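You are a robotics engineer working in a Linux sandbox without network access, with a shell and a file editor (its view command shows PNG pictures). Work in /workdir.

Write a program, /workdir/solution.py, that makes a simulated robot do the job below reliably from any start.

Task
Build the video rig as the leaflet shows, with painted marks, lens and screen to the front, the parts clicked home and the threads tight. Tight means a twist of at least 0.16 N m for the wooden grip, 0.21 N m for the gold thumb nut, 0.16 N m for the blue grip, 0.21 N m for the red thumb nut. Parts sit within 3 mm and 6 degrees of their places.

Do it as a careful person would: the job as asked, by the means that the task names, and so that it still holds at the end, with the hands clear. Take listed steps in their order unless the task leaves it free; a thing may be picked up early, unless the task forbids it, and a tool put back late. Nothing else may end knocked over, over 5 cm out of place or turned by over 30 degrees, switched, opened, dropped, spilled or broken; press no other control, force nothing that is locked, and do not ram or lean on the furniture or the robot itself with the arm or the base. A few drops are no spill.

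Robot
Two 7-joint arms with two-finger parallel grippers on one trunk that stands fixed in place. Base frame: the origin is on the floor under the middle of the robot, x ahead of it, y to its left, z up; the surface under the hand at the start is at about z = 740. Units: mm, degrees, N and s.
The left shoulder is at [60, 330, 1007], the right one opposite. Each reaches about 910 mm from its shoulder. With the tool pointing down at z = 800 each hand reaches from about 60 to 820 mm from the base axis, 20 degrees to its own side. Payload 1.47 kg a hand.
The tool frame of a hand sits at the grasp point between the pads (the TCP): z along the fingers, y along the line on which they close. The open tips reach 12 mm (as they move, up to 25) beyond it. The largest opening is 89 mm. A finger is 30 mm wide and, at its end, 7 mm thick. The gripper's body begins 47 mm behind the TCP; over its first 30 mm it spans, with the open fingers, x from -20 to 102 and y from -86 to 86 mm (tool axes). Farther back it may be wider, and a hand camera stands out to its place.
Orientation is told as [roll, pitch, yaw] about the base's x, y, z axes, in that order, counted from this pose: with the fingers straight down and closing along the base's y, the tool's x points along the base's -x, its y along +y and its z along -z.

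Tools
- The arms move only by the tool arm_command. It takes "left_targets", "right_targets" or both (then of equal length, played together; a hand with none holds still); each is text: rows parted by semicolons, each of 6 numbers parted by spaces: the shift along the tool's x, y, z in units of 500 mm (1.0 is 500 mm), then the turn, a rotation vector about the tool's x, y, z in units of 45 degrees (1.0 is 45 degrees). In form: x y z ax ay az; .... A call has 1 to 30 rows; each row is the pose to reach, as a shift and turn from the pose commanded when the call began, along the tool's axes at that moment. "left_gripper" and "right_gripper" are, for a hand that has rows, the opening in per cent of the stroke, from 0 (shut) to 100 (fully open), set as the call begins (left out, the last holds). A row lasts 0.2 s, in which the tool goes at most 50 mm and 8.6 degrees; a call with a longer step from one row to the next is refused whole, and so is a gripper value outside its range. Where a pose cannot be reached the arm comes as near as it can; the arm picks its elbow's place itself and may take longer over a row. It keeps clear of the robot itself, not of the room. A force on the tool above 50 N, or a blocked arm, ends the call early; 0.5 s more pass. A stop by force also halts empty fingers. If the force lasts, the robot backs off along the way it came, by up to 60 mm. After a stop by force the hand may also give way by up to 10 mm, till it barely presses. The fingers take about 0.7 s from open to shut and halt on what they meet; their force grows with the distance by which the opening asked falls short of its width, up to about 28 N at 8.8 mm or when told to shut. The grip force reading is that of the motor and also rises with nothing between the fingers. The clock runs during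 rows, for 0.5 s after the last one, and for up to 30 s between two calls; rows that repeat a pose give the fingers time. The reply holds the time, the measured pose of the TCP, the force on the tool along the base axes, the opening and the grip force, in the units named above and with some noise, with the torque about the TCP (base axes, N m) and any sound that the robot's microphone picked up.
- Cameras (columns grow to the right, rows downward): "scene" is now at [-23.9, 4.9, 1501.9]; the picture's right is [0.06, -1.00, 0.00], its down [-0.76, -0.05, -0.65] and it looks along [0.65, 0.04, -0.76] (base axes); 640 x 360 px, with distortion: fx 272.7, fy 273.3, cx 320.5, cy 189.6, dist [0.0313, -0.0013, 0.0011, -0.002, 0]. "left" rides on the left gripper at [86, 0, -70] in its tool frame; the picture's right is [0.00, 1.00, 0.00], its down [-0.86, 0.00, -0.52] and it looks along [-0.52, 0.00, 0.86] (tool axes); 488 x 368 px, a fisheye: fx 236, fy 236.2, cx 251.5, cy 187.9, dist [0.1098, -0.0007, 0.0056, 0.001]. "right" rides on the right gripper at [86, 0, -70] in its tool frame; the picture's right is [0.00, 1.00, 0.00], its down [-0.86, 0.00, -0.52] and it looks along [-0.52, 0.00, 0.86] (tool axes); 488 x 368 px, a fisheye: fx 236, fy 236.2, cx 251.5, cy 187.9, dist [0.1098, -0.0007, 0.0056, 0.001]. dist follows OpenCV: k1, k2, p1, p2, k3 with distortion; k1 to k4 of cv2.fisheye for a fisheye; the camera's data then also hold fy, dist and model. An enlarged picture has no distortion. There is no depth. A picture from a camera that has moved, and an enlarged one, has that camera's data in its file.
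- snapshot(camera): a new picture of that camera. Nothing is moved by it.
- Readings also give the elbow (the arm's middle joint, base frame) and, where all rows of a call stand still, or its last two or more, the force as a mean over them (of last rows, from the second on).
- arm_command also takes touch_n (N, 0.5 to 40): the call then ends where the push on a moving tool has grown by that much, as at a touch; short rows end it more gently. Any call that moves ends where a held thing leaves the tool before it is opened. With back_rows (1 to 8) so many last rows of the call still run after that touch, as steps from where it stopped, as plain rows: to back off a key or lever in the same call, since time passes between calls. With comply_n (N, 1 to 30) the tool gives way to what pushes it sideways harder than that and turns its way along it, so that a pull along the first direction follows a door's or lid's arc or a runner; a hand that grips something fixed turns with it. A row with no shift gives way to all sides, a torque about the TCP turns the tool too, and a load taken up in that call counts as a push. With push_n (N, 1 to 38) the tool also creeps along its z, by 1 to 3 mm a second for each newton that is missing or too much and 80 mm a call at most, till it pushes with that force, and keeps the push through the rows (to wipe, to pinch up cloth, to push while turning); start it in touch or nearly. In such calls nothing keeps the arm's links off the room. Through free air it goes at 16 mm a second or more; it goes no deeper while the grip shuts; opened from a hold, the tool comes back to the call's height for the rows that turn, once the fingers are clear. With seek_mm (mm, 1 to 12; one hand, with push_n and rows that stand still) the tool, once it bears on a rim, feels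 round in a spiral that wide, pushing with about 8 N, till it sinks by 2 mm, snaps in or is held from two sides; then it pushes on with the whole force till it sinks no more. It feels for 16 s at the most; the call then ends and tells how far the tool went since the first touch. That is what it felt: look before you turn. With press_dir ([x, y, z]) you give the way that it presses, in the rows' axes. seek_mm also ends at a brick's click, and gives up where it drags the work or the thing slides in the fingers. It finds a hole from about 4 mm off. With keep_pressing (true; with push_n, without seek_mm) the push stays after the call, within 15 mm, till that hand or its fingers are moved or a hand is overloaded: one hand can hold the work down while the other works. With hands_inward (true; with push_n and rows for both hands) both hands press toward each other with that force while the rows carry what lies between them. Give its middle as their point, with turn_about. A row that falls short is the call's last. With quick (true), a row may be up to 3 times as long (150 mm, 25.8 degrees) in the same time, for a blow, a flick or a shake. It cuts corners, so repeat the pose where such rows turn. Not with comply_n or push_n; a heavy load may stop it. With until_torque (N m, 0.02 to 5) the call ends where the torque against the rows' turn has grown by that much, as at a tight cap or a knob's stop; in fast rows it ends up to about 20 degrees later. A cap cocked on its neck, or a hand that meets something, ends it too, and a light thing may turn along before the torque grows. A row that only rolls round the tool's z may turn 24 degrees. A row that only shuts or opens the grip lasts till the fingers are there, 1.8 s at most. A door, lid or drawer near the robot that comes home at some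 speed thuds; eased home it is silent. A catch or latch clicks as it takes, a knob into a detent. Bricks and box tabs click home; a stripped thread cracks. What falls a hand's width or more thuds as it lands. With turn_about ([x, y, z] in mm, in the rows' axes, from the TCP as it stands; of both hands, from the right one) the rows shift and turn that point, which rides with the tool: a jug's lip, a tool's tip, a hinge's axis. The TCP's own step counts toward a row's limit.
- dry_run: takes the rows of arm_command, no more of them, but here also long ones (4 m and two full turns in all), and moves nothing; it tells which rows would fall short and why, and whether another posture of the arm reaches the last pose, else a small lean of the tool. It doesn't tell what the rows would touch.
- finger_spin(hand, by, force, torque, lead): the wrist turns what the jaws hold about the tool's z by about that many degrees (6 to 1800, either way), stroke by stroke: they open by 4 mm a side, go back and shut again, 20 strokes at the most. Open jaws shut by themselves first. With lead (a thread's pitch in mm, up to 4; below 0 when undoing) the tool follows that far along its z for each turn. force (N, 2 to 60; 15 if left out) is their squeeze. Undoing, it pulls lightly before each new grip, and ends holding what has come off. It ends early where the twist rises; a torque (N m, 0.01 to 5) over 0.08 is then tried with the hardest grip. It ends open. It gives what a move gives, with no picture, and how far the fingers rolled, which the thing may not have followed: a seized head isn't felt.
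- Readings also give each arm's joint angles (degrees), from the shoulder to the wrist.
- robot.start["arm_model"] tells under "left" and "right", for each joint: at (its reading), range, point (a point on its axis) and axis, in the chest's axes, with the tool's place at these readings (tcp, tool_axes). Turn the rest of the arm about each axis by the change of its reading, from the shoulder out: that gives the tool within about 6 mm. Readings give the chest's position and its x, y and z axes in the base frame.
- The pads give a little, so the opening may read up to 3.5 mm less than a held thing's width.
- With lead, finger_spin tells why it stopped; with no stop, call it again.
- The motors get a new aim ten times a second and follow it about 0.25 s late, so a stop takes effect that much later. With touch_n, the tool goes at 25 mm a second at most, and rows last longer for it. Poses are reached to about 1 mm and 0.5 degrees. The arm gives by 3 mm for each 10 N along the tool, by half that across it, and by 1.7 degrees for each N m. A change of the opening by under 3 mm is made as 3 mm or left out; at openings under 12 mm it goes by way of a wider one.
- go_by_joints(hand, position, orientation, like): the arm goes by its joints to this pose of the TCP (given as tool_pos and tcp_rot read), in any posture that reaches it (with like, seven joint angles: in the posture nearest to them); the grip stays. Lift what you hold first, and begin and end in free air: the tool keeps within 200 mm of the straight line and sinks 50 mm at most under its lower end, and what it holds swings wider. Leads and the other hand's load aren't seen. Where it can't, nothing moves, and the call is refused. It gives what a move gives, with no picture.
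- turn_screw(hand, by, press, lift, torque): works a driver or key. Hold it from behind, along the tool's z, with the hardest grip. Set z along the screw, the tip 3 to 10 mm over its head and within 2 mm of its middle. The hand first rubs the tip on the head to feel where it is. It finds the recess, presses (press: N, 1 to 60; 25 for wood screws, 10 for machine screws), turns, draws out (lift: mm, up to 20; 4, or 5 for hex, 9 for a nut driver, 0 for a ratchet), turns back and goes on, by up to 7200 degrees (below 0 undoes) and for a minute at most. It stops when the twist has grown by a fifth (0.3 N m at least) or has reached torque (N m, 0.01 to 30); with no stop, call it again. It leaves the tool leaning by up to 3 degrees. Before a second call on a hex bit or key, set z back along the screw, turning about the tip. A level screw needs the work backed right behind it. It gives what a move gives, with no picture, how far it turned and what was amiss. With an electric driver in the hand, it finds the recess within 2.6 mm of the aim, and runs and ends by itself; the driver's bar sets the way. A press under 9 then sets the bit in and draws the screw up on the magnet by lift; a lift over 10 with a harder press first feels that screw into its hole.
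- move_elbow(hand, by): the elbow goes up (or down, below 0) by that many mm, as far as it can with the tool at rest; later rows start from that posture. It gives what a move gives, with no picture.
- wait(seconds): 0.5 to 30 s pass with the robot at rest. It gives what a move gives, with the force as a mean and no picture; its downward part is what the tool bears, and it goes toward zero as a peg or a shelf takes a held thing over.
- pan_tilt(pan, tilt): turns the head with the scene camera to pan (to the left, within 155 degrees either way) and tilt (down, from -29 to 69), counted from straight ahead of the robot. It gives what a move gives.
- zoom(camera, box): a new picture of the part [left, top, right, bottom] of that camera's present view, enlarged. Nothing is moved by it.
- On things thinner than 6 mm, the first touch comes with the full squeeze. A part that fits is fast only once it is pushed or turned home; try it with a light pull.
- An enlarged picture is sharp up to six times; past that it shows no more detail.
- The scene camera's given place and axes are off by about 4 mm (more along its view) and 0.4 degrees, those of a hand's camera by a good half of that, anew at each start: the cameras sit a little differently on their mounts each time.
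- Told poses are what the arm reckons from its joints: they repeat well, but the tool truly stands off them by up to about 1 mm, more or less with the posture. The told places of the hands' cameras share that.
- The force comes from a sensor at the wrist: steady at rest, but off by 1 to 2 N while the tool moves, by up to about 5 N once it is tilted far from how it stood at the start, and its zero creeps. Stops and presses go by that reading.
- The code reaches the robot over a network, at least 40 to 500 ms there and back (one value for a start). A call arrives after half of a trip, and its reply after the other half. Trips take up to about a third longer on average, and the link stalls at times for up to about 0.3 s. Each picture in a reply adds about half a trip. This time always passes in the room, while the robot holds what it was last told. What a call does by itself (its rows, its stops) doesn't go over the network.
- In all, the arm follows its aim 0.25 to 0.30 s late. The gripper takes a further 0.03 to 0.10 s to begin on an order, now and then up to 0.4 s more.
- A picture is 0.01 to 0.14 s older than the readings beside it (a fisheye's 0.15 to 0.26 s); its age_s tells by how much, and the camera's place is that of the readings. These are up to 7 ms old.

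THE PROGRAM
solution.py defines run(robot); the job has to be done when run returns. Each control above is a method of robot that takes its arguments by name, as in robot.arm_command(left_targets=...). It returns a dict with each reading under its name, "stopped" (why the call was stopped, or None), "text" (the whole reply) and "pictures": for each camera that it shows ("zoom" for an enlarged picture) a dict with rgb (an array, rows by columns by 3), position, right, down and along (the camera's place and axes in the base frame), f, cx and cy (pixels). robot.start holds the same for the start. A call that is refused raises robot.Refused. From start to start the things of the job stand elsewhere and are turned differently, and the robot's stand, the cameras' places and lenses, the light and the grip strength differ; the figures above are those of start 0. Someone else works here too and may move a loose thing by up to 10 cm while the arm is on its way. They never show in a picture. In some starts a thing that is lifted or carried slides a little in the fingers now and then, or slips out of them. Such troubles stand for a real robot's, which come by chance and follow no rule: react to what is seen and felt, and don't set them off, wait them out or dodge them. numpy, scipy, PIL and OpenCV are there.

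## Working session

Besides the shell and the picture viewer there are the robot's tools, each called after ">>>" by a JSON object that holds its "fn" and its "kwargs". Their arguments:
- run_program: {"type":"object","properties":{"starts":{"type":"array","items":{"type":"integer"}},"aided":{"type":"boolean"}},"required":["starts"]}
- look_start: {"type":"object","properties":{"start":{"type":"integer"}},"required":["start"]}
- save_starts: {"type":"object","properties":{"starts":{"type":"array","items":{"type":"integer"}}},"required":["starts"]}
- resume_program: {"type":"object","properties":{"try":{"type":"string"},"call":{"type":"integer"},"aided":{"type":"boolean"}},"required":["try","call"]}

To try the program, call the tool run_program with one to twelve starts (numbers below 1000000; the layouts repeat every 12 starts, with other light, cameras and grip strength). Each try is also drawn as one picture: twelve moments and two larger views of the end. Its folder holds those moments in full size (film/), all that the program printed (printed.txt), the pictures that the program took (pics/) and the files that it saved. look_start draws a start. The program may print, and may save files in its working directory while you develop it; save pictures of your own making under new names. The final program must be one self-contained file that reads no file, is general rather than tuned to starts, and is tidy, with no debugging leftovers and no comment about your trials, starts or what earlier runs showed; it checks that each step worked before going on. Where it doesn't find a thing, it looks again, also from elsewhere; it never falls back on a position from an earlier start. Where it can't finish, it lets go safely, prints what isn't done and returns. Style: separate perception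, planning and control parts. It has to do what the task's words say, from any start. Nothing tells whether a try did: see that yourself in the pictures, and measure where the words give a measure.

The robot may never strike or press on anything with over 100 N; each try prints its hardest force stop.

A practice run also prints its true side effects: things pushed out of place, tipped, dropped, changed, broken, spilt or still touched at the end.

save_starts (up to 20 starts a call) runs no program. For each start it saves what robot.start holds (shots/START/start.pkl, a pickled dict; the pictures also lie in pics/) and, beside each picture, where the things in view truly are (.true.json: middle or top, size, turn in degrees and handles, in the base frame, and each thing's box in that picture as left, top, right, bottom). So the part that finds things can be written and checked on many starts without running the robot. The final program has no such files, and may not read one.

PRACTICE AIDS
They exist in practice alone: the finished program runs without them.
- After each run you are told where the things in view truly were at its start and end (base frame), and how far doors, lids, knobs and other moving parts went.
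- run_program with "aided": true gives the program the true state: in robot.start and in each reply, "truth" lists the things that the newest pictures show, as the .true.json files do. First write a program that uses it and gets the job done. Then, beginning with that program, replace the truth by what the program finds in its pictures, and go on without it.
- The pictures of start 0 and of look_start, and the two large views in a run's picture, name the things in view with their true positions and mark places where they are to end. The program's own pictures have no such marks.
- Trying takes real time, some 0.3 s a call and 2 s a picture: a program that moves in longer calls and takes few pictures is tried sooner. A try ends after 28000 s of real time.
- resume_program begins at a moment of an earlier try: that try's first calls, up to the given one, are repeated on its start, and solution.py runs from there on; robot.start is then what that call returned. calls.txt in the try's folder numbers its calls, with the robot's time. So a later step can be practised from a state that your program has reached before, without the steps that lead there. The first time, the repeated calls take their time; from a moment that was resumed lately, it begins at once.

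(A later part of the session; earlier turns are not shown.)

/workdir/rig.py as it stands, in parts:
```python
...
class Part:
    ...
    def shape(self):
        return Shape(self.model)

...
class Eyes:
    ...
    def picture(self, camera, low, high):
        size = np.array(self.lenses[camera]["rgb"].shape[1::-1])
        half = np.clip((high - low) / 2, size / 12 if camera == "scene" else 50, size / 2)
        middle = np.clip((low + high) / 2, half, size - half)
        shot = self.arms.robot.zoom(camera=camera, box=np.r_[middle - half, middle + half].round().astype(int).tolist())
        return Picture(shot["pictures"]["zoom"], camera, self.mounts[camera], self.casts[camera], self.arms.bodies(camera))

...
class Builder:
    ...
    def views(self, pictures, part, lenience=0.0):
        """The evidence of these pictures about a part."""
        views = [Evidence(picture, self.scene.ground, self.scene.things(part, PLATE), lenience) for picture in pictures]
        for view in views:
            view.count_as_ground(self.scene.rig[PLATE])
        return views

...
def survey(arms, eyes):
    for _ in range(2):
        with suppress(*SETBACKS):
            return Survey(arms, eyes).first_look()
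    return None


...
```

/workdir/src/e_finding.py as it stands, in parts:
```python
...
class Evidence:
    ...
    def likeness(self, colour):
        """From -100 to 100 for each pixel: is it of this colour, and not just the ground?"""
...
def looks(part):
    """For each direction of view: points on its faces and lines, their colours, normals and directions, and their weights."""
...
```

View /workdir/v/a.jpg

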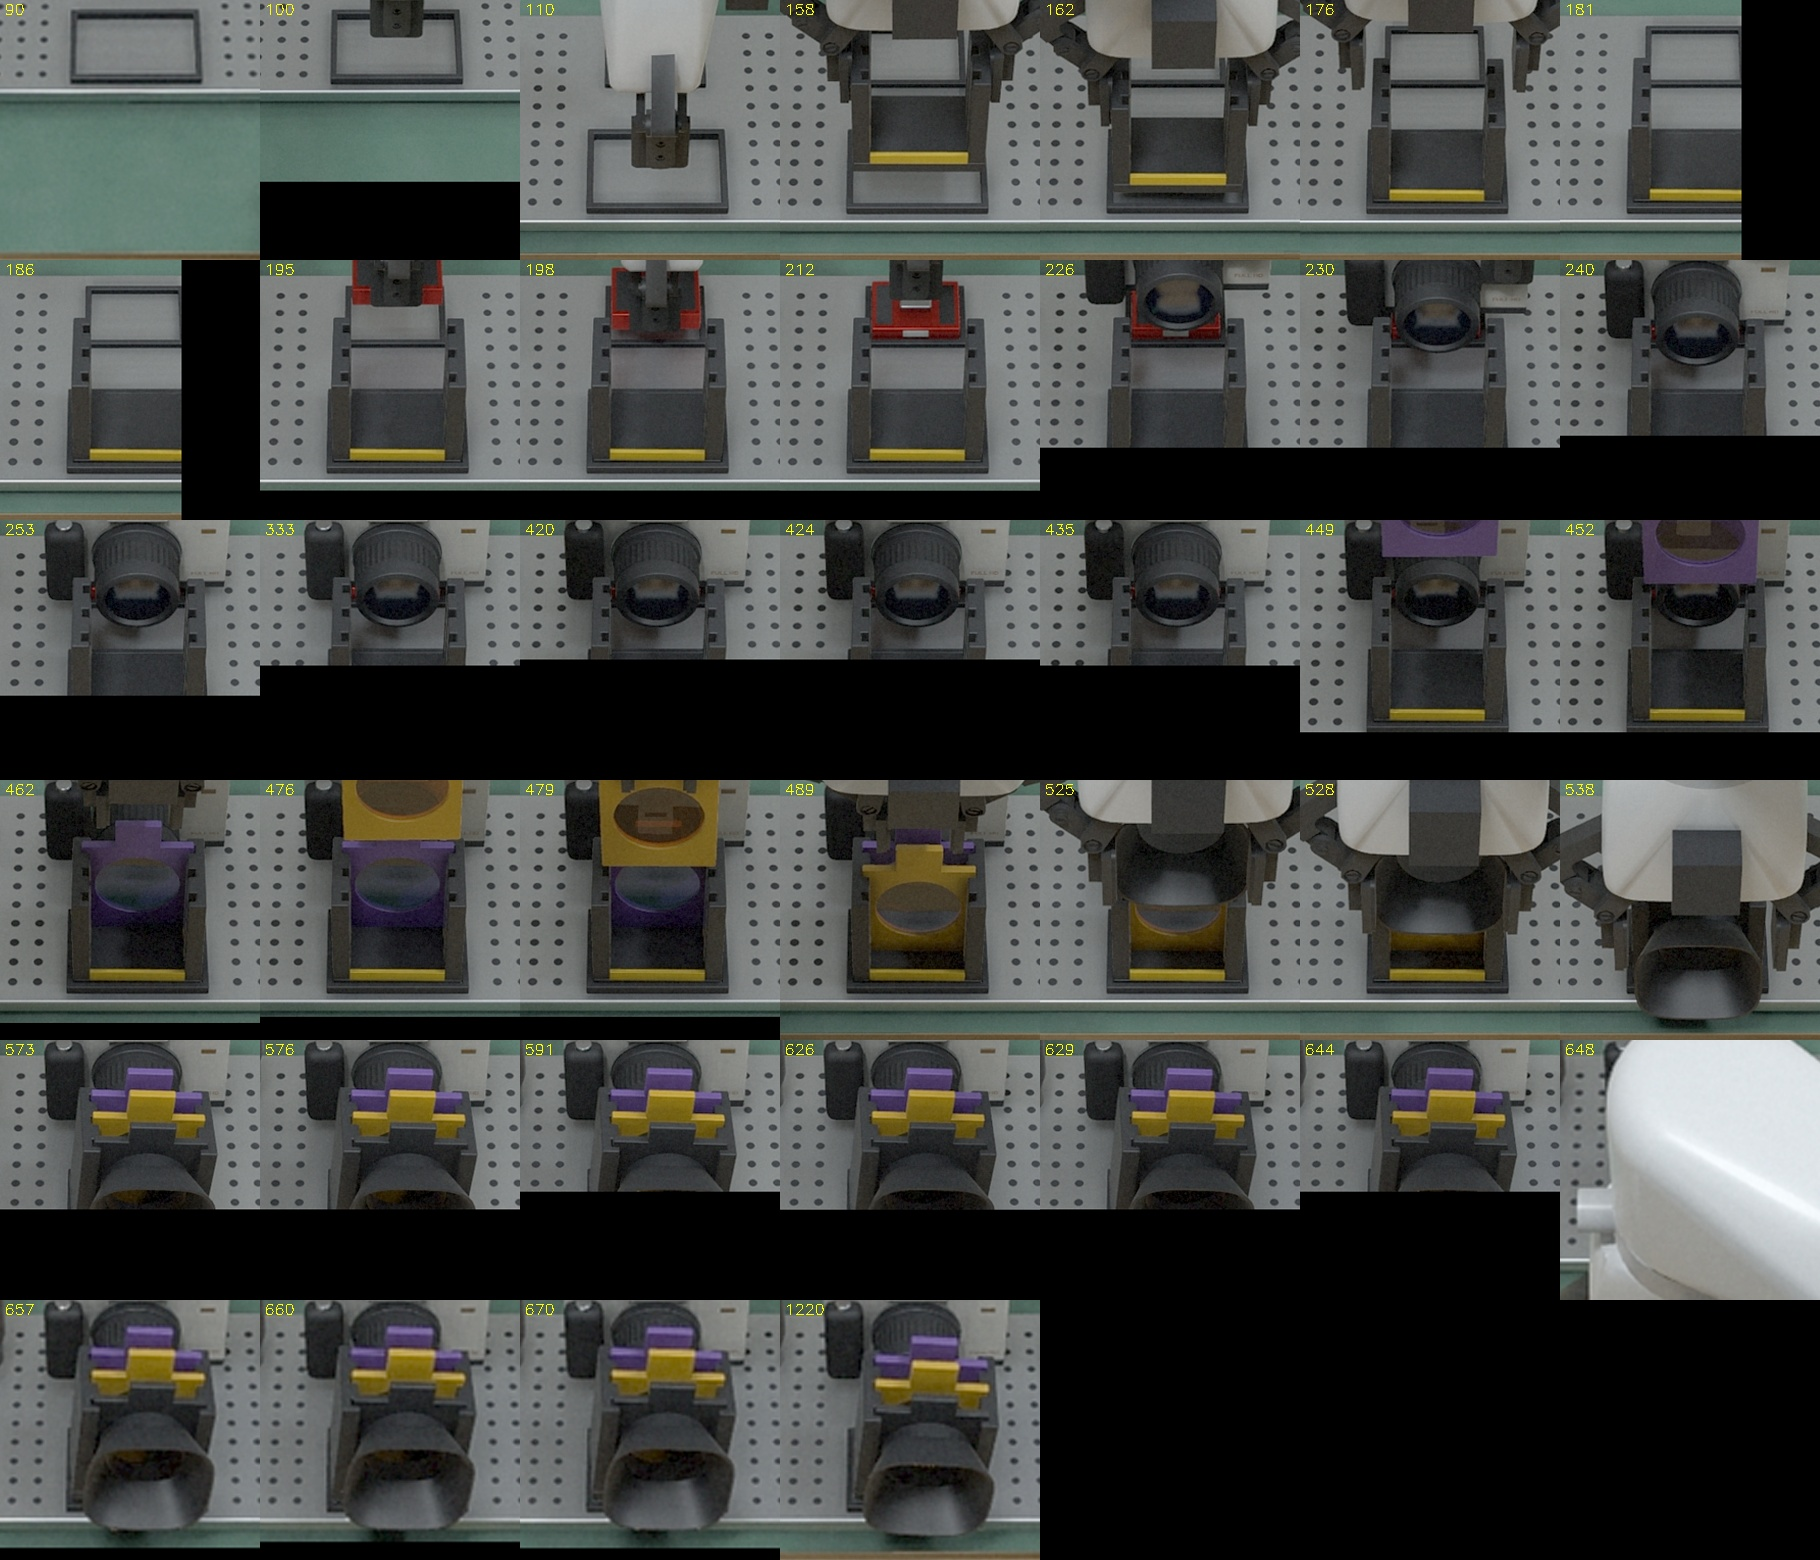

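```bash
cd /workdir && python3 - <<'EOF'
import cv2,numpy as np
ims=[]
for r,ns in (('038_start5068',(527,528,537,538,544,552)),):
  for n in ns:
    im=cv2.imread('runs/%s/pics/%d_zoom.png'%(r,n));im=(255*(im/255.)**.55).astype(np.uint8);s=480/im.shape[0];im=cv2.resize(im,None,fx=s,fy=s,interpolation=cv2.INTER_CUBIC)
    c=im.shape[1]//2;im=np.pad(im,((0,0),(300,300),(0,0)))[:480,c:c+600].copy()
    cv2.putText(im,str(n),(4,14),0,.5,(0,255,255));ims.append(im)
cv2.imwrite('v/a.jpg',np.vstack([np.hstack(ims[i:i+3]) for i in range(0,len(ims),3)]))
EOF
sed -n 466,490p runs/038_start5068/calls.txt | tr '\n' ';'; grep -n "HOOD\|hood\|HOLDER\|holder" src/*.py | cut -c1-200; grep -n "def letting_go" -A22 src/f_planning.py; grep -n "def release_spread" -A5 src/*.py; grep -n "def route" -A48 src/f_planning.py
```

```text
466 1121.2 s arm_command;467 1122.5 s arm_command;468 1124.4 s arm_command;469 1126.5 s arm_command;470 1127.3 s dry_run;471 1130.6 s arm_command;472 1131.1 s zoom;473 1131.8 s zoom;474 1139.9 s arm_command;475 1140.3 s zoom;476 1140.9 s zoom;477 1143.8 s arm_command;478 1146.4 s arm_command;479 1152.0 s arm_command;480 1154.2 s arm_command;481 1156.5 s arm_command;482 1158.7 s arm_command;483 1160.1 s arm_command;484 1161.7 s arm_command;485 1162.1 s zoom;486 1162.8 s zoom;487 1167.1 s dry_run;488 1169.5 s arm_command;489 1171.5 s dry_run;490 1177.3 s arm_command;src/b_parts.py:35:def holder_model():
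src/b_parts.py:75:def hood_model():
src/b_parts.py:226:    Part("filter holder", holder_model(), "base plate", (FRONT_X, 0, 12), 7.5,
src/b_parts.py:236:    Part("purple filter", filter_model("purple"), "filter holder", (17, 0, 8), 70, "slide", turns=2, press=(0, 0, 92)),
src/b_parts.py:237:    Part("yellow filter", filter_model("yellow"), "filter holder", (-0.8, 0, 8), 70, "slide", turns=2, press=(0, 0, 92)),
src/b_parts.py:238:    Part("lens hood", hood_model(), "filter holder", (-18.2, 0, 8), 70, "slide",
src/e_tracking.py:104:    holder = Guess([parent], [0.8, 0.8, 0.5, 0.3, 0.3, 0.7], seat)
src/e_tracking.py:105:    fit_edges([held, holder], pictures, others, (1.6, 1.2, 0.8, 0.8))
src/e_tracking.py:106:    return holder.pose @ pose(held.things[0].part.seat)
372:def letting_go(obstacles, hand, tool, width, part, margin):
373-    """The cost, and the height over its seat, at which the hand had best let go of a part that is safely in."""
374-    options = []
375-    for rise in (0, 2, 5, 9, 14, 20):
376-        if rise <= max(0, part.entry - 12):
377-            room = obstacles.room(hand, shifted(tool, rise * Z), width, release_spread(width))
378-            if room > margin:
379-                options.append((rise / 8 + 2 / max(room, 0.3), rise))
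380-            if room > 5:
381-                break
382-    return min(options, default=(np.inf, None))
383-
384-
385-def seat_cost(obstacles, hand, tool, grasp, part):
386-    return letting_go(obstacles, hand, tool, grasp.width, part, 1.2)[0] + np.linalg.norm(grasp.centre[:2]) / 60
387-
388-
389-def seat_costs(part, seat, grasps):
390-    """Like hold_costs, for putting the part into its seat; a thread needs the tool on its axis, with room to turn."""
391-    costs = hold_costs(part, seat, grasps, 0.0, part.entry + HOVER + 12, 28.0)
392-    if part.joint == "thread":
393-        along_axis = (lean(grasps.pose) < 1) & (np.linalg.norm(grasps.pose[:, :2, 3], axis=1) < 1) & (grasps.width > 26)
394-        for h, hand in enumerate(HANDS):
src/f_planning.py:368:def release_spread(width):
src/f_planning.py-369-    return max(6.0, 12.5 - width)
src/f_planning.py-370-
src/f_planning.py-371-
src/f_planning.py-372-def letting_go(obstacles, hand, tool, width, part, margin):
src/f_planning.py-373-    """The cost, and the height over its seat, at which the hand had best let go of a part that is safely in."""
194:def route(hand, start, end, obstacles, opening, load=None):
195-    """The same, if need be by way of a pose high in front of the robot."""
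196-    aloft = upright_tool((500, 170 * SIDE[hand], 1100), 180 - 20 * SIDE[hand])
197-    for stops in [start, end], [start, aloft, end]:
198-        legs = [arch(hand, A, B, obstacles, opening, load) for A, B in zip(stops, stops[1:])]
199-        if all(leg is not None for leg in legs):
200-            return np.vstack(legs)
201-    raise OutOfReach("there is no clear way for the hand")
202-
203-
204-def way_up(hand, start, obstacles, opening):
205-    """The clearest way to a pose high above everything: back along the fingers as far as need be, then up."""
206-    rated = []
207-    for by in (0, 30, 60, 100):
208-        turning = backed(start, by)
209-        way = np.array([*line(start, turning, 20), *line(turning, raised(hand, turning, 1120), 30)])
210-        rated.append((min(10, *(obstacles.room(hand, T, opening) for T in way[1:])) - by / 50, way))
211-    return max(rated, key=lambda pair: pair[0])[1]
212-
213-
214-def viewpoints(hand, target, distance, obstacles, elevations=(50, 65, 80, 89)):
215-    """Tool poses from which the hand's camera sees a point from this far, past the fingers."""
216-    azimuth, elevation, spin = np.array(list(itertools.product(range(0, 360, 20), elevations, range(0, 360, 30)))).T
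217-    R = rot(np.outer(azimuth, Z)) @ rot(np.outer(elevation - 90, Y)) @ DOWN @ rot(np.outer(spin, Z))
218-    tools = pose(target - distance * R[:, :, 2], R @ rot(-12 * X)) @ inv(HAND_CAMERA)
219-    nearby = obstacles.near(target, distance + 350)
220-    return np.array([T for T in tools[reaches(hand, tools, 25, 140) & (lean(tools) < 45)]
221-                     if nearby.headroom(T, STROKE, 0.0) > 22 and nearby.room(hand, T, STROKE) > 22]).reshape(-1, 4, 4)
222-
223-
224-def plan_view(place, normal, scene, part):
225-    """A hand, and a pose from which its camera sees a place on a face of a part; None if there is none."""
226-    options = []
227-    for hand in HANDS if normal[2] > -0.3 else ():
228-        for tool in viewpoints(hand, place, 190, scene.obstacles(), (35, 50, 70)):
229-            eye = (tool @ HAND_CAMERA)[:3, 3]
230-            options.append((angle(eye - place, normal) + np.linalg.norm(place - shoulder(hand)) / 15, hand, tool, eye))
231-    for _, hand, tool, eye in sorted(options, key=lambda option: option[0]):
232-        if angle(eye - place, normal) < 62 and unhidden((place + 2 * normal)[None], eye, scene.things(part))[0]:
233-            return hand, tool
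234-    return None
235-
236-
237-def varied(tools, count, bias=0.0):
238-    """A few of the poses that differ as much as they can; the first is the most upright one, given a bias for each."""
239-    chosen = [tools[np.argmin(lean(tools) + bias)]] if len(tools) else []
240-    while 0 < len(chosen) < min(count, len(tools)):
241-        chosen.append(tools[np.argmax(np.min([gap(tools, T)[1] + angle(tools[:, :3, 2], T[:3, 2]) for T in chosen], 0))])
242-    return chosen
```

View /workdir/v/a.jpg

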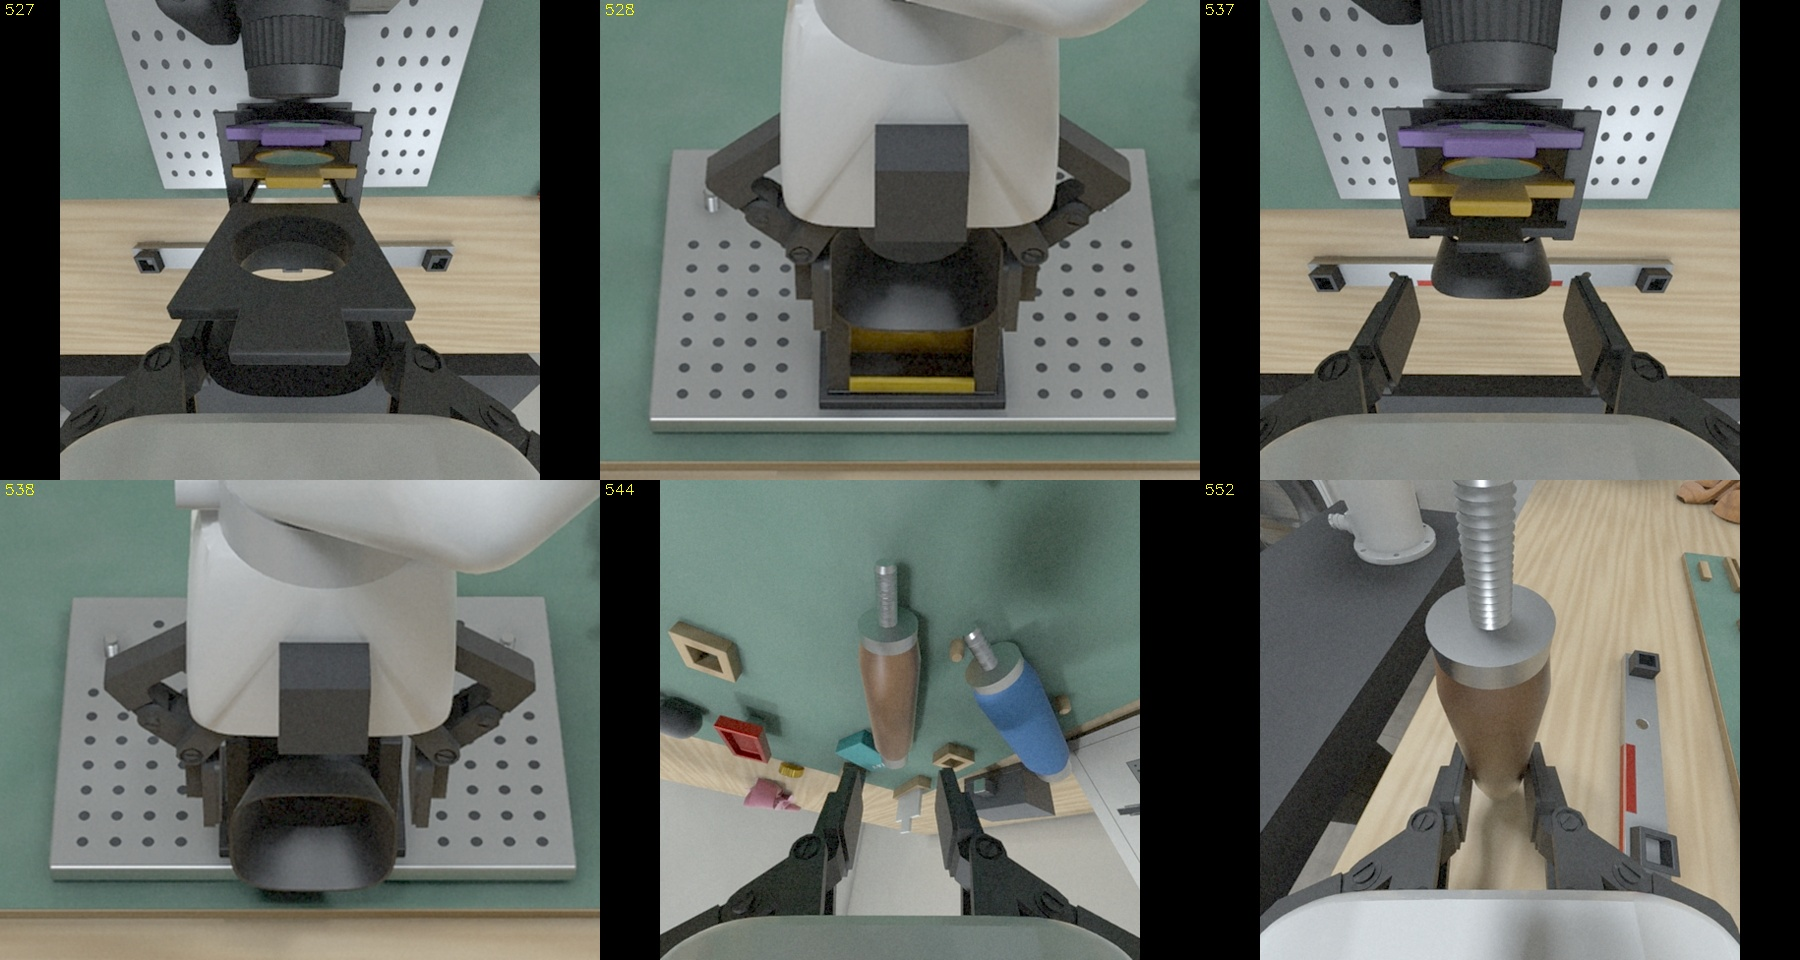

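```bash
cd /workdir && sed -n 1,193p src/f_planning.py; cat src/c_robot.py | sed -n 5,45p
```

```text
# ======================================================================================================
# Planning: what is known, and how much room there is
# ======================================================================================================

class Blocked(Trouble):
    """No grasp of a part is free."""


class OutOfReach(Trouble):
    """The arm cannot get somewhere from its present posture."""


@dataclass
class Scene:
    ground: Ground
    rig: dict                   # the things built in so far, by part; the base plate comes first
    loose: dict                 # the parts that lie about, as far as their places are known
    fixtures: list
    clutter: np.ndarray         # points on stands and unknown things
    site: np.ndarray            # the base plate's pose for the build
    lost: dict = field(default_factory=dict)    # the parts that have gone astray, as they were last known

    def things(self, *but):
        return [t for t in [*self.rig.values(), *self.loose.values(), *self.fixtures] if t.part not in but]

    def seat(self, part):
        return self.rig[PARTS[part.parent]].pose @ pose(part.seat)

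    def move_rig(self, T):
        """Takes the base plate to the place and heading of this pose, and what is on it with it."""
        plate = self.rig[PLATE].pose
        motion = pose((*T[:2, 3], plate[2, 3]), rot(rotvec(T[:3, :3]) * Z)) @ np.linalg.inv(plate)
        for thing in self.rig.values():
            thing.pose = motion @ thing.pose

    def floor(self, level):
        """The ground with the rig on it, as far as that is under this level."""
        points = np.vstack([thing.skin for thing in self.rig.values()])
        return Relief(self.ground, points[points[:, 2] < max(level, self.site[2, 3] + 20)])

    def obstacles(self, *but, extra=()):
        return Obstacles(self.ground, [self.clutter, *(thing.skin for thing in self.things(*but)), *extra])

    def pare_clutter(self, thing):
        """Forgets the clutter nearest to a thing, so that the fingers may brush it aside."""
        distances = cKDTree(thing.skin).query(self.clutter)[0]
        self.clutter = self.clutter[distances > min(distances.min(initial=np.inf), 30) + 7]

    def ahead(self, part=None):
        """The scene as it will be when it is this part's turn, or at the end."""
        later = Scene(self.ground, {t.part: Thing(t.part, t.pose) for t in self.rig.values()}, dict(self.loose),
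                      self.fixtures, self.clutter, self.site)
        later.move_rig(self.site)
        for earlier in itertools.takewhile(lambda other: other is not part, KIT):
            later.rig.setdefault(earlier, Thing(earlier, later.seat(earlier)))
            later.loose.pop(earlier, None)
        return later


@lru_cache(None)
def swept_boxes(width, spread):
    """Middles and half sizes of the boxes that the hand fills while it opens this much from this width."""
    narrow, wide = hand_boxes(width), hand_boxes(min(width + spread, STROKE))
    low, high = np.minimum(narrow[:, 0], wide[:, 0]), np.maximum(narrow[:, 1], wide[:, 1])
    extra = np.where(np.arange(len(low)) < 2, 0.0, np.where(np.arange(len(low)) < 7, 1.5, 5.0))[:, None]
    return ((low + high) / 2).astype(np.float32), ((high - low) / 2 + extra).astype(np.float32)


def lowest(ups, width, spread):
    """The height of the hand's lowest point, from the third rows of tool poses."""
    middles, halves = swept_boxes(width, spread)
    up = np.stack([ups[..., 0], -np.abs(ups[..., 1]), ups[..., 2]], -1)
    return ups[..., 3] + (up @ middles.T - np.abs(up) @ halves.T).min(-1)


def box_gaps(local, middles, halves):
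    """The least distance, axis by axis, from points in the tool's frame to the hand's mirrored boxes."""
    x, y, z = local.T[:, :, None]
    return np.maximum(np.maximum(np.abs(x - middles[:, 0]) - halves[:, 0], np.abs(np.abs(y) - middles[:, 1]) - halves[:, 1]),
                      np.abs(z - middles[:, 2]) - halves[:, 2]).min(initial=99.0)


@lru_cache(None)
def hand_points(opening):
    """Points all through the hand, in the tool's frame."""
    points = np.vstack([list(itertools.product(*(np.linspace(a, b, int((b - a) / 12) + 2) for a, b in box.T)))
                        for box in hand_boxes(opening)])
    return np.vstack([points, points * [1, -1, 1]]).astype(np.float32)


class Obstacles:
    """The ground, and points on everything that stands on it."""

    def __init__(self, ground, clouds):
        points = np.vstack(clouds)
        keys = np.floor(points / 2.5).astype(np.int64) @ [1 << 40, 1 << 20, 1]
        self.ground, self.points = ground, points[np.unique(keys, return_index=True)[1]].astype(np.float32)

    def near(self, place, radius=420.0):
        other = copy.copy(self)
        other.points = self.points[np.linalg.norm(self.points[:, :2] - place[:2], axis=1) < radius]
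        return other

    def headroom(self, tool, width, spread):
        """How far the hand is above the ground, with a margin round the mat."""
        middles, halves = swept_boxes(width, spread)
        points = corners(np.stack([middles - halves, middles + halves], 1)).reshape(-1, 3)
        points = apply(tool, np.vstack([points, points * [1, -1, 1]]))
        return (points[:, 2] - self.ground.height(points, -4.0)).min()

    def room(self, hand, tool, width, spread=0.0):
        """How far the hand and the forearm are from the things (up to 25 mm)."""
        local = (self.points - tool[:3, 3].astype(np.float32)) @ tool[:3, :3].astype(np.float32)
        local = local[(local[:, 2] < 50) & (np.abs(local[:, 1]) < 115) & (np.abs(local[:, 0] - 27) < 115)]
        room = min(25.0, box_gaps(local, *swept_boxes(width, spread)))
        wrist = posture(hand, tool)[2]
        high = self.points[self.points[:, 2] > wrist[2] - 90] - wrist
        along = unit(shoulder(hand) + 150 * Z - wrist)
        aside = high - np.outer(np.maximum(high @ along, 0), along)
        return min(room, np.linalg.norm(aside, axis=1).min(initial=99.0) - 62)

    def room_for(self, part, T):
        """How far the box round a part is from the things."""
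        shape = part.shape
        local = apply(inv(T), self.near(T[:3, 3], 2 * shape.radius + 60).points)
        return (np.abs(local - shape.middle) - (shape.high - shape.low) / 2).max(1).min(initial=99.0)


# ======================================================================================================
# Planning: paths
# ======================================================================================================

def line(A, B, step=40.0, turn=7.5):
    """Poses on the straight way from A (left out) to B."""
    distance, degrees = gap(A, B)
    count = int(max(1, np.ceil(distance / step), np.ceil(degrees / turn)))
    return between(A, B, np.arange(1, count + 1) / count)


def backed(T, by):
    return T @ pose(-by * Z)


def swing(hand, A, B):
    """The same, turning the way round that the wrist can go; None if the arm cannot follow."""
    tilts = [np.cross(-Z, T[:3, 2]) for T in (A, B)]
    tilts = [unit(tilt) * lean(T) for tilt, T in zip(tilts, (A, B))]
    first, last = (rotvec(rot(-tilt) @ T[:3, :3] @ DOWN)[2] for tilt, T in zip(tilts, (A, B)))
    for yaw in sorted(last - first + np.array([-360, 0, 360]), key=abs)[:2]:
        count = int(max(gap(A, B)[0] / 40, (abs(yaw) + np.linalg.norm(tilts[1] - tilts[0])) / 8)) + 1
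        share = np.arange(1, count + 1)[:, None] / count
        poses = pose(A[:3, 3] + share * (B[:3, 3] - A[:3, 3]),
                     rot(tilts[0] + share * (tilts[1] - tilts[0])) @ rot((first + share * yaw) * Z) @ DOWN)
        rolls = posture(hand, np.vstack([A[None], poses]))[1]
        if reaches(hand, poses, 0, 180).all() and np.abs(np.diff(rolls)).max() < 90:
            return poses
    return None


def raised(hand, T, level):
    """The pose at this height, drawn toward the shoulder as far as the arm's length demands."""
    T = shifted(T, max(0.0, level - T[2, 3]) * Z)
    for _ in range(4):
        T = shifted(T, unit((shoulder(hand) - T[:3, 3]) * [1, 1, 0]) * max(0.0, 6 - posture(hand, T)[0]))
    return T


def arch(hand, start, end, obstacles, opening, load):
    """The lowest clear way up, across and down, as tool poses, or None; load is a thing in the tool's frame."""
    def room(T):
        free = min(obstacles.room(hand, T, opening), obstacles.headroom(T, opening, 0.0))
        if load is None:
            return free
        held = T @ load.pose
        return min(free, obstacles.room_for(load.part, held), obstacles.ground.clearance(load.part, held) + 5)

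    least = [min(room(T), 4.0) - 1.5 for T in (start, end)]
    for level in np.arange(min(start[2, 3], end[2, 3]), max(1180, start[2, 3] + 1, end[2, 3] + 1), 20):
        up, over = raised(hand, start, level), raised(hand, end, level)
        across = swing(hand, up, over)
        if across is None or any(room(T) < 16 for T in [*across[::-1], up]):
            continue
        halfway = [between(A, B, [0.5])[0] for A, B in zip([up, *across], across)]
        rise, drop = line(start, up, 15), line(over, end, 15)
        if all(room(T) > margin for poses, margin in ((halfway, 14), (rise, least[0]), (drop, least[1])) for T in poses):
            rise = [*line(start, up), up] if gap(start, up)[0] > 1 else []
            drop = [over, *line(over, end, 30)] if gap(over, end)[0] > 1 else []
            return np.array([*rise, *across, *drop])
    return None


# ======================================================================================================

DOWN = np.diag([-1.0, 1.0, -1.0])       # the tool's axes at roll, pitch and yaw 0
SIDE = {"left": 1, "right": -1}
OTHER = {"left": "right", "right": "left"}
STROKE = 89.0
ARM_LENGTH, HAND_LENGTH, WRIST_OFFSET = 648.8, 247.0, 76.0
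HAND_CAMERA = pose((86, 0, -70), np.array([[0, 1, 0], [-0.8555, 0, -0.5178], [-0.5178, 0, 0.8555]]).T)


def shoulder(hand):
    return np.array([60.0, 330.0 * SIDE[hand], 1007.0])


def upright_tool(position, yaw):
    """The tool pointing straight down."""
    return pose(position, rot(np.multiply.outer(yaw, Z)) @ DOWN)


def lean(T):
    return angle(T[..., :3, 2], -Z)


def posture(hand, T):
    """For tool poses: how much farther the arm could stretch, the roll of its last joint, and its wrist."""
    away = np.einsum("...ji,...j", T[..., :3, :3], T[..., :3, 3] - shoulder(hand))
    radial = np.hypot(away[..., 0], away[..., 1])
    slack = ARM_LENGTH - np.hypot(away[..., 2] - HAND_LENGTH, radial - WRIST_OFFSET)
    local = -WRIST_OFFSET * unit(away * [1, 1, 0]) - HAND_LENGTH * Z
    wrist = T[..., :3, 3] + np.einsum("...ij,...j", T[..., :3, :3], local)
    return slack, np.degrees(np.arctan2(away[..., 1], away[..., 0])), wrist


def reaches(hand, T, slack=12.0, roll=152.0):
    spare, turn, wrist = posture(hand, T)
    apart = np.linalg.norm((wrist - shoulder(OTHER[hand]))[..., :2], axis=-1) > 245 + slack
    apart &= (wrist[..., 0] > 130) | (np.abs(wrist[..., 1]) > 400)
    return (spare > slack) & (spare < 400) & (np.abs(turn) < roll) & (wrist[..., 2] > 880) & (lean(T) < 92) & apart


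def fingertip(opening):
```

```bash
cd /workdir && sed -n 1,85p src/d_perception.py; sed -n 28,128p src/e_finding.py; grep -n "lru_cache\|cached_property" -A1 src/*.py | grep def | cut -c1-120
```

```text
# ======================================================================================================
# Perception: pictures, and fitting models to their edges
# ======================================================================================================

def corners(boxes):
    """The eight corners of each box."""
    pick = np.array(list(itertools.product((0, 1), repeat=3)))
    return boxes[:, pick, np.arange(3)]


class Picture:
    """An enlarged picture, with the convex bodies of the robot that may stand in its way."""

    cast = None     # its camera's usual exposure and colour cast, once that is known

    def __init__(self, shot, camera, mount, cast, robot_bodies):
        axes = Rotation.from_matrix(np.c_[shot["right"], shot["down"], shot["along"]]).as_matrix()
        self.camera, self.rgb, self.f, self.centre = camera, shot["rgb"], shot["f"], np.array([shot["cx"], shot["cy"]])
        self.size = np.array(self.rgb.shape[1::-1])
        self.told = pose(shot["position"], axes)
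        self.pose, self.cast = self.told @ mount, cast
        self.free = ~self.outline(robot_bodies, 1.5)

    @property
    def eye(self):
        return self.pose[:3, 3]

    def project(self, points):
        """The pixel of each point, and the size of a pixel there."""
        q = (points - self.eye) @ self.pose[:3, :3]
        depth = np.maximum(q[..., 2], 5.0)
        return q[..., :2] / depth[..., None] * self.f + self.centre, depth / self.f

    def inside(self, pixels, border=0):
        return ((pixels >= border) & (pixels <= self.size - 1 - border)).all(-1)

    def shows(self, points, border=3):
        pixels = self.project(points)[0]
        at = np.clip(np.round(pixels), 0, self.size - 1).astype(int)
        return self.inside(pixels, border) & self.free[at[..., 1], at[..., 0]]

    def outline(self, bodies, margin=0.0):
        """The mask of convex bodies given by their corners."""
        mask = np.zeros(self.rgb.shape[:2], np.uint8)
        for points in bodies:
            pixels, grain = self.project(points)
            if grain.max() * self.f > 10:
                hull = cv2.convexHull(np.round(np.clip(pixels, -2e4, 2e4)).astype(np.int32))
                cv2.fillConvexPoly(mask, hull, 1)
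                cv2.polylines(mask, [hull], True, 1, int(min(2 * margin / grain.mean(), 20)) + 1)
        return mask > 0

    @cached_property
    def smooth(self):
        return cv2.GaussianBlur(np.sqrt(self.rgb.astype(np.float32)), (0, 0), 0.8)

    def nearest_edges(self, pixels, normals, reach):
        """The offset along each normal to the likeliest edge within reach, and that edge's strength (0 to 1)."""
        steps = np.arange(-reach - 2, reach + 3, dtype=float)
        tangents = normals[:, ::-1] * [-1, 1]
        profile = 0
        for aside in (-1.5, 0, 1.5):
            grid = (pixels[:, None] + steps[:, None] * normals[:, None] + aside * tangents[:, None]).astype(np.float32)
            profile = profile + cv2.remap(self.smooth, grid, None, cv2.INTER_LINEAR, borderMode=cv2.BORDER_REPLICATE) / 3
        slope = np.linalg.norm(profile[:, 2:] - profile[:, :-2], axis=2)
        steps, middle = steps[2:-2], slope[:, 1:-1]
        peaks = (middle >= slope[:, 2:]) & (middle > slope[:, :-2])
        merit = peaks * np.minimum(middle, 1.5) * np.exp(-0.5 * (steps / (0.6 * reach)) ** 2)
        i, j = np.arange(len(pixels)), merit.argmax(1)
        a, b, c = slope[i, j], slope[i, j + 1], slope[i, j + 2]
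        offsets = steps[j] + np.clip(0.5 * (a - c) / np.minimum(a - 2 * b + c, -1e-6), -1, 1)
        return offsets, np.clip((b - 0.2) / 0.5, 0, 1) * (merit.max(1) > 0)


@dataclass(eq=False)
class Thing:
    part: Part
    pose: np.ndarray
    pictures: tuple = ()        # those taken of it since it last moved

    @property
    def middle(self):
        return apply(self.pose, self.part.shape.middle)

def colour_cast(picture):
    """A picture's exposure and colour cast, going by the mat, the table and neutral things; it stays near its camera's."""
    references = np.array([COLOURS[name][:3] for name in ("mat", "wood", "steel")])
    sample = cv2.blur(picture.rgb, (3, 3))[::7, ::7][picture.free[::7, ::7]]
    usual, leeway = (np.zeros(3), np.inf) if picture.cast is None else (picture.cast, np.array([np.inf, 0.04, 0.04]))
    cast = usual
    for spread in (0.2, 0.15, 0.1, 0.07) if picture.cast is None else (0.07,) * 3:
        misses = tones(sample, cast)[:, None] - references
        weights = np.exp(-0.5 * np.sum(misses[..., 1:] ** 2, -1) / spread ** 2)[..., None] * [[1, 1, 1], [1, 1, 1], [0.02, 0.3, 0.3]]
        cast = np.clip(cast + (weights * misses).sum((0, 1)) / (weights.sum((0, 1)) + 10), usual - leeway, usual + leeway)
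    return cast


def solid(mask, size=3):
    """A mask without its specks and thin lines."""
    return cv2.morphologyEx(mask.view(np.uint8), cv2.MORPH_OPEN, np.ones((size, size))) > 0


class Evidence:
    """A picture's colours and edges, less what the known things in it account for.
    With lenience, colours may be off by that share of their saturation, as in light that the table reflects."""

    def __init__(self, picture, ground=None, known=(), lenience=0.0):
        self.picture, self.lenience = picture, lenience
        self.tones = tones(cv2.GaussianBlur(picture.rgb.astype(np.float32), (0, 0), 0.7), colour_cast(picture)).astype(np.float16)
        self.maps = {None: np.zeros(picture.free.shape, np.int8)}
        mat, wood = self.distance("mat"), self.distance("wood")
        self.wooden, self.stands = wood < 12, np.zeros_like(picture.free)
        if ground is not None:
            on_mat = picture.outline([ground.mat(-2)])
            mat[~picture.outline([ground.mat(2)])], wood[on_mat] = 99, 99
            limit = on_mat * np.minimum(np.minimum(self.distance("brown"), mat), 8)
            self.stands = solid(self.distance("stand") < limit)
            rival = np.minimum(self.distance("gold"), self.distance("yellow"))
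            sides = solid(self.distance("shaded stand") < np.minimum(limit, rival))
            picture.free = picture.free & (cv2.dilate((self.stands | sides).view(np.uint8), np.ones((5, 5))) == 0)
        self.open = picture.free.copy()
        self.open[[0, -1]] = self.open[:, [0, -1]] = False
        self.novelty = np.minimum(np.minimum(mat, wood), 25).astype(np.float16)     # how unlike the ground
        for thing in known:
            self.claim(thing)

    def distance(self, colour, where=..., tint=0.0):
        """The squared distance of pixels from a colour, in units of its spread; tint allows for coloured light."""
        mean, spread = np.reshape(COLOURS[colour], (2, 3))
        a, b = unit(mean[1:])
        axes = np.array([[1, 0, 0], [0, a, -b], [0, b, a]]) / np.maximum(spread, tint)
        scaled = (self.tones[where] - np.float32(mean)) @ axes.astype(np.float32)
        return np.einsum("...i,...i", scaled, scaled)

    def likeness(self, colour):
        """From -100 to 100 for each pixel: is it of this colour, and not just the ground?"""
        if colour not in self.maps:
            novelty = self.novelty.astype(np.float32)
            least = np.clip(5 * novelty - 150, -100, -35)       # something else may just stand in front
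            distance = self.distance(colour, tint=self.lenience * np.hypot(*COLOURS[colour][1:3]))
            self.maps[colour] = np.clip(20 * (np.minimum(novelty, 13) - distance), least, 100).astype(np.int8)
        return self.maps[colour]

    @cached_property
    def edges(self):
        """The nearby edges of each pixel, as a complex number with twice their angle."""
        smooth = self.picture.smooth
        gx, gy = (cv2.Sobel(smooth, cv2.CV_32F, *order, scale=0.25) for order in ((1, 0), (0, 1)))
        doubled = np.dstack([(gy * gy - gx * gx).sum(2), -2 * (gx * gy).sum(2)])
        power = np.linalg.norm(doubled, axis=2)
        grain = cv2.erode(self.wooden.view(np.uint8), np.ones((5, 5)))
        ridge = (power > 0.6 * cv2.dilate(power, np.ones((3, 3)))) & (grain == 0)
        doubled *= (ridge * np.clip((np.sqrt(power) - 0.25) / 0.7, 0, 1) / (power + 1e-6))[..., None]
        doubled = 2.2 * cv2.GaussianBlur(doubled, (0, 0), 1.8)
        return (doubled / np.maximum(np.linalg.norm(doubled, axis=2, keepdims=True), 1)).view(np.complex64)[..., 0]

    def claim(self, thing):
        """Closes the pixels that show this thing."""
        pixel, grain = self.picture.project(thing.middle)
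        if self.picture.inside(pixel, -1.3 * thing.part.shape.radius / grain):
            where = self.picture.outline(thing.bodies, 1.0)
            colours = set(thing.part.shape.colours) - {None} | ({"metal", "black"} if thing.part is LEAFLET else set())
            where[where] = np.min([self.distance(colour, where) for colour in colours], 0) < 16
            self.open &= cv2.morphologyEx(where.view(np.uint8), cv2.MORPH_CLOSE, np.ones((5, 5))) == 0

    def count_as_ground(self, plate):
        """Takes the base plate's steel for one more colour of the ground, on which things may lie."""
        where = self.picture.outline(plate.bodies, 1.0)
        self.novelty[where] = np.minimum(self.novelty[where], self.distance("steel", where))
        where = self.picture.outline(plate.bodies[1:], 1.0)
        self.open[where] &= self.distance("black", where) > 16

    def keep_to_table(self, ground):
        """Closes the pixels that look past the table's edges."""
        top = (solid(self.wooden, 9) | self.picture.outline([ground.mat()])).view(np.uint8)
        if top.any():
            top = cv2.fillConvexPoly(top, cv2.convexHull(cv2.findNonZero(top)), 1)
        self.open &= top > 0

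    def from_above(self, image, xs, ys, z):
        """An image of the picture's size, read at the points of a grid; zero outside."""
        pixels = self.picture.project(np.dstack([*np.meshgrid(xs, ys, indexing="ij"), np.broadcast_to(z, (len(xs), len(ys)))]))[0]
        return cv2.remap(image.astype(np.float32), pixels.astype(np.float32), None, cv2.INTER_LINEAR)

src/a_common.py-248-    def skin(self):
src/b_parts.py-156-    def shape(self):
src/b_parts.py-160-    def bulk(self):
src/b_parts.py-168-    def spins(self):
src/b_parts.py-182-    def twins(self):
src/b_parts.py-187-    def lookalikes(self):
src/b_parts.py-192-    def mark_place(self):
src/b_parts.py-196-    def mark_normal(self):
src/b_parts.py-200-    def faces(self):
src/d_perception.py-56-    def smooth(self):
src/e_finding.py-89-    def edges(self):
src/e_finding.py-191-def feet(part):
src/e_finding.py-197-def looks(part):
src/f_planning.py-63-def swept_boxes(width, spread):
src/f_planning.py-86-def hand_points(opening):
src/f_planning.py-323-def grasps_of(part):
```

```bash
cd /workdir && cat > mp.py <<'EOF'
import sys,tracemalloc,importlib,sv,time
rig=importlib.import_module(sys.argv[1]);tracemalloc.start()
stack=[];worst={}
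def wrap(o,n):
    f=getattr(o,n)
    def g(*a,**k):
        c,p=tracemalloc.get_traced_memory()
        for s in stack:s[0]=max(s[0],p)
        tracemalloc.reset_peak();stack.append([c]);r=f(*a,**k);p=max(stack.pop()[0],tracemalloc.get_traced_memory()[1])
        for s in stack:s[0]=max(s[0],p)
        worst[n]=max(worst.get(n,0),(p-c)/1e6)
        if n in('find_ground','calibrate','find_upright','find_clutter'):print(n,'live %.0f peak %.0f'%(c/1e6,p/1e6),sv.mem(),flush=True)
        return r
    setattr(o,n,g)
for n in 'find_ground calibrate find_clutter find_upright plate_in looks agreement merits grid_poses likely_places fit_edges colour_cast'.split():wrap(rig,n)
for o,n in ((rig.Evidence,'__init__'),(rig.Evidence,'from_above'),(rig.Shape,'surface'),(rig.Shape,'visible_edges'),(rig.Shape,'distance'),(rig.Ground,'clearance')):wrap(o,n)
def fa(parts,views,*a):
    for p in rig.KIT:
        rig.looks(p);p.shape.skin
        for v in views:
            v.edges
            for c in set(p.shape.colours):v.likeness(c)
    print('all maps',tracemalloc.get_traced_memory()[0]/1e6,sv.mem(),len(views),[v.picture.rgb.shape[:2] for v in views],len(views[0].maps))
    for s in tracemalloc.take_snapshot().statistics('lineno')[:14]:print(s)
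    return []
rig.find_all=fa
sv.survey(rig,'038_start5068');print({k:round(v) for k,v in worst.items()})
EOF
time python3 mp.py cand_036; grep -n "def find_clutter" -A32 src/e_finding.py; grep -n "\.smooth\|\.edges\b\|\.tones\|\.novelty" src/*.py | cut -c1-140
```

```text
find_ground live 53 peak 84 rss 159 hwm 185
find_upright live 53 peak 328 rss 453 hwm 453
calibrate live 161 peak 161 rss 454 hwm 454
find_ground live 200 peak 232 rss 454 hwm 454
find_upright live 128 peak 326 rss 405 hwm 474
all maps 223.323987 rss 405 hwm 474 14 [(358, 640), (358, 640), (358, 640), (358, 640), (358, 640), (358, 640), (488, 488), (488, 488), (488, 488), (488, 488), (488, 488), (488, 488), (488, 488), (488, 488)] 17
/workdir/cand_036.py:657: size=62.0 MiB, count=46, average=1379 KiB
/workdir/cand_036.py:883: size=50.1 MiB, count=634, average=80.9 KiB
/workdir/cand_036.py:897: size=25.0 MiB, count=42, average=610 KiB
/workdir/cand_036.py:851: size=18.8 MiB, count=28, average=686 KiB
/workdir/sv.py:18: size=15.5 MiB, count=83, average=191 KiB
/workdir/cand_036.py:1009: size=6521 KiB, count=176, average=37.0 KiB
/workdir/cand_036.py:865: size=6407 KiB, count=28, average=229 KiB
/workdir/cand_036.py:1010: size=5854 KiB, count=128, average=45.7 KiB
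/workdir/cand_036.py:862: size=3205 KiB, count=56, average=57.2 KiB
/workdir/cand_036.py:852: size=3205 KiB, count=42, average=76.3 KiB
/workdir/cand_036.py:863: size=3204 KiB, count=28, average=114 KiB
/workdir/cand_036.py:854: size=3204 KiB, count=28, average=114 KiB
/workdir/cand_036.py:842: size=3204 KiB, count=28, average=114 KiB
/workdir/cand_036.py:624: size=2085 KiB, count=18, average=116 KiB
find_clutter live 223 peak 270 rss 406 hwm 474
{'colour_cast': 1, '__init__': 12, 'from_above': 28, 'find_ground': 31, 'surface': 8, 'clearance': 33, 'visible_edges': 1, 'distance': 34, 'looks': 12, 'agreement': 274, 'merits': 274, 'grid_poses': 276, 'fit_edges': 2, 'find_upright': 276, 'plate_in': 29, 'calibrate': 0, 'find_clutter': 47}
498:def find_clutter(views, ground, known, region, pitch=3.0):
499-    """Points on the stands, and on any unknown thing: where no view shows the ground and some show something else."""
500-    xs, ys = (np.arange(low, high, pitch) for low, high in region)
501-    grid = np.dstack(np.meshgrid(xs, ys, indexing="ij"))
502-    floor, stands, strangers, points = ground.height(grid), True, True, []
503-    for height in (5, 10, 15, 23, 33, 45, 59, 75):
504-        counts = 0
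505-        for view in views:
506-            layers = np.dstack([view.open & (view.novelty <= 16), view.open & (view.novelty > 16), view.stands])
507-            on_table, on_mat = (view.from_above(layers, xs, ys, ground.level + height + extra) for extra in (0, MAT_THICKNESS))
508-            counts = counts + (np.where((floor > ground.level)[..., None], on_mat, on_table) > 0.6)
509-        bare, strange, wooden = np.moveaxis(counts, 2, 0)
510-        stands = stands & (bare == 0) & (wooden > 0) & (height < 16) & (ground.inside_mat(grid) > 3)
511-        stands &= cv2.blur(stands.astype(np.float32), (3, 3)) > 0.3
512-        strangers = solid(strangers & (bare == 0) & (strange > 1), 5)
513-        points.append(np.c_[grid[stands | strangers], floor[stands | strangers] + height])
514-    points = np.vstack(points)
515-    for thing in known:
516-        points = points[thing.part.shape.distance(apply(inv(thing.pose), points)) > 3]
517-    return points
518-
519-
520-def around(point, radius):
521-    return (point[0] - radius, point[0] + radius), (point[1] - radius, point[1] + radius)
522-
523-
524-def plate_in(picture, ground, rough):
525-    """The base plate's pose as this one picture has it, or None."""
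526-    guesses = []
527-    rated = grid_poses(PLATE, [Evidence(picture)], ground, around(rough.pose[:3, 3], 24), 2, rotvec(rough.pose[:3, :3])[2:])
528-    for _, T in distinct(PLATE, rated, 1, 10) + rated[10:50:20]:
529-        guesses.append(Guess([Thing(PLATE, T)], [8, 8, 8, 0.7, 0.7, 2]))
530-        fit_edges(guesses[-1:], [picture], reaches=(6, 5, 4, 3, 2, 1.3, 1, 0.8), sway=0.01)
src/d_perception.py:66:            profile = profile + cv2.remap(self.smooth, grid, None, cv2.INTER_LINEAR, borderMode=cv2.BORDER_REPLICATE)
src/e_finding.py:53:        self.tones = tones(cv2.GaussianBlur(picture.rgb.astype(np.float32), (0, 0), 0.7), colour_cast(picture)).astype(n
src/e_finding.py:67:        self.novelty = np.minimum(np.minimum(mat, wood), 25).astype(np.float16)     # how unlike the ground
src/e_finding.py:76:        scaled = (self.tones[where] - np.float32(mean)) @ axes.astype(np.float32)
src/e_finding.py:82:            novelty = self.novelty.astype(np.float32)
src/e_finding.py:91:        smooth = self.picture.smooth
src/e_finding.py:113:        self.novelty[where] = np.minimum(self.novelty[where], self.distance("steel", where))
src/e_finding.py:240:        lined = (view.edges.take(at[:, count:]) * heading.conj() / heading).real
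src/e_finding.py:376:                tones = view.tones[where].astype(float)
src/e_finding.py:506:            layers = np.dstack([view.open & (view.novelty <= 16), view.open & (view.novelty > 16), view.stands])
real	0m43.967s
user	0m42.395s
sys	0m0.914s
```

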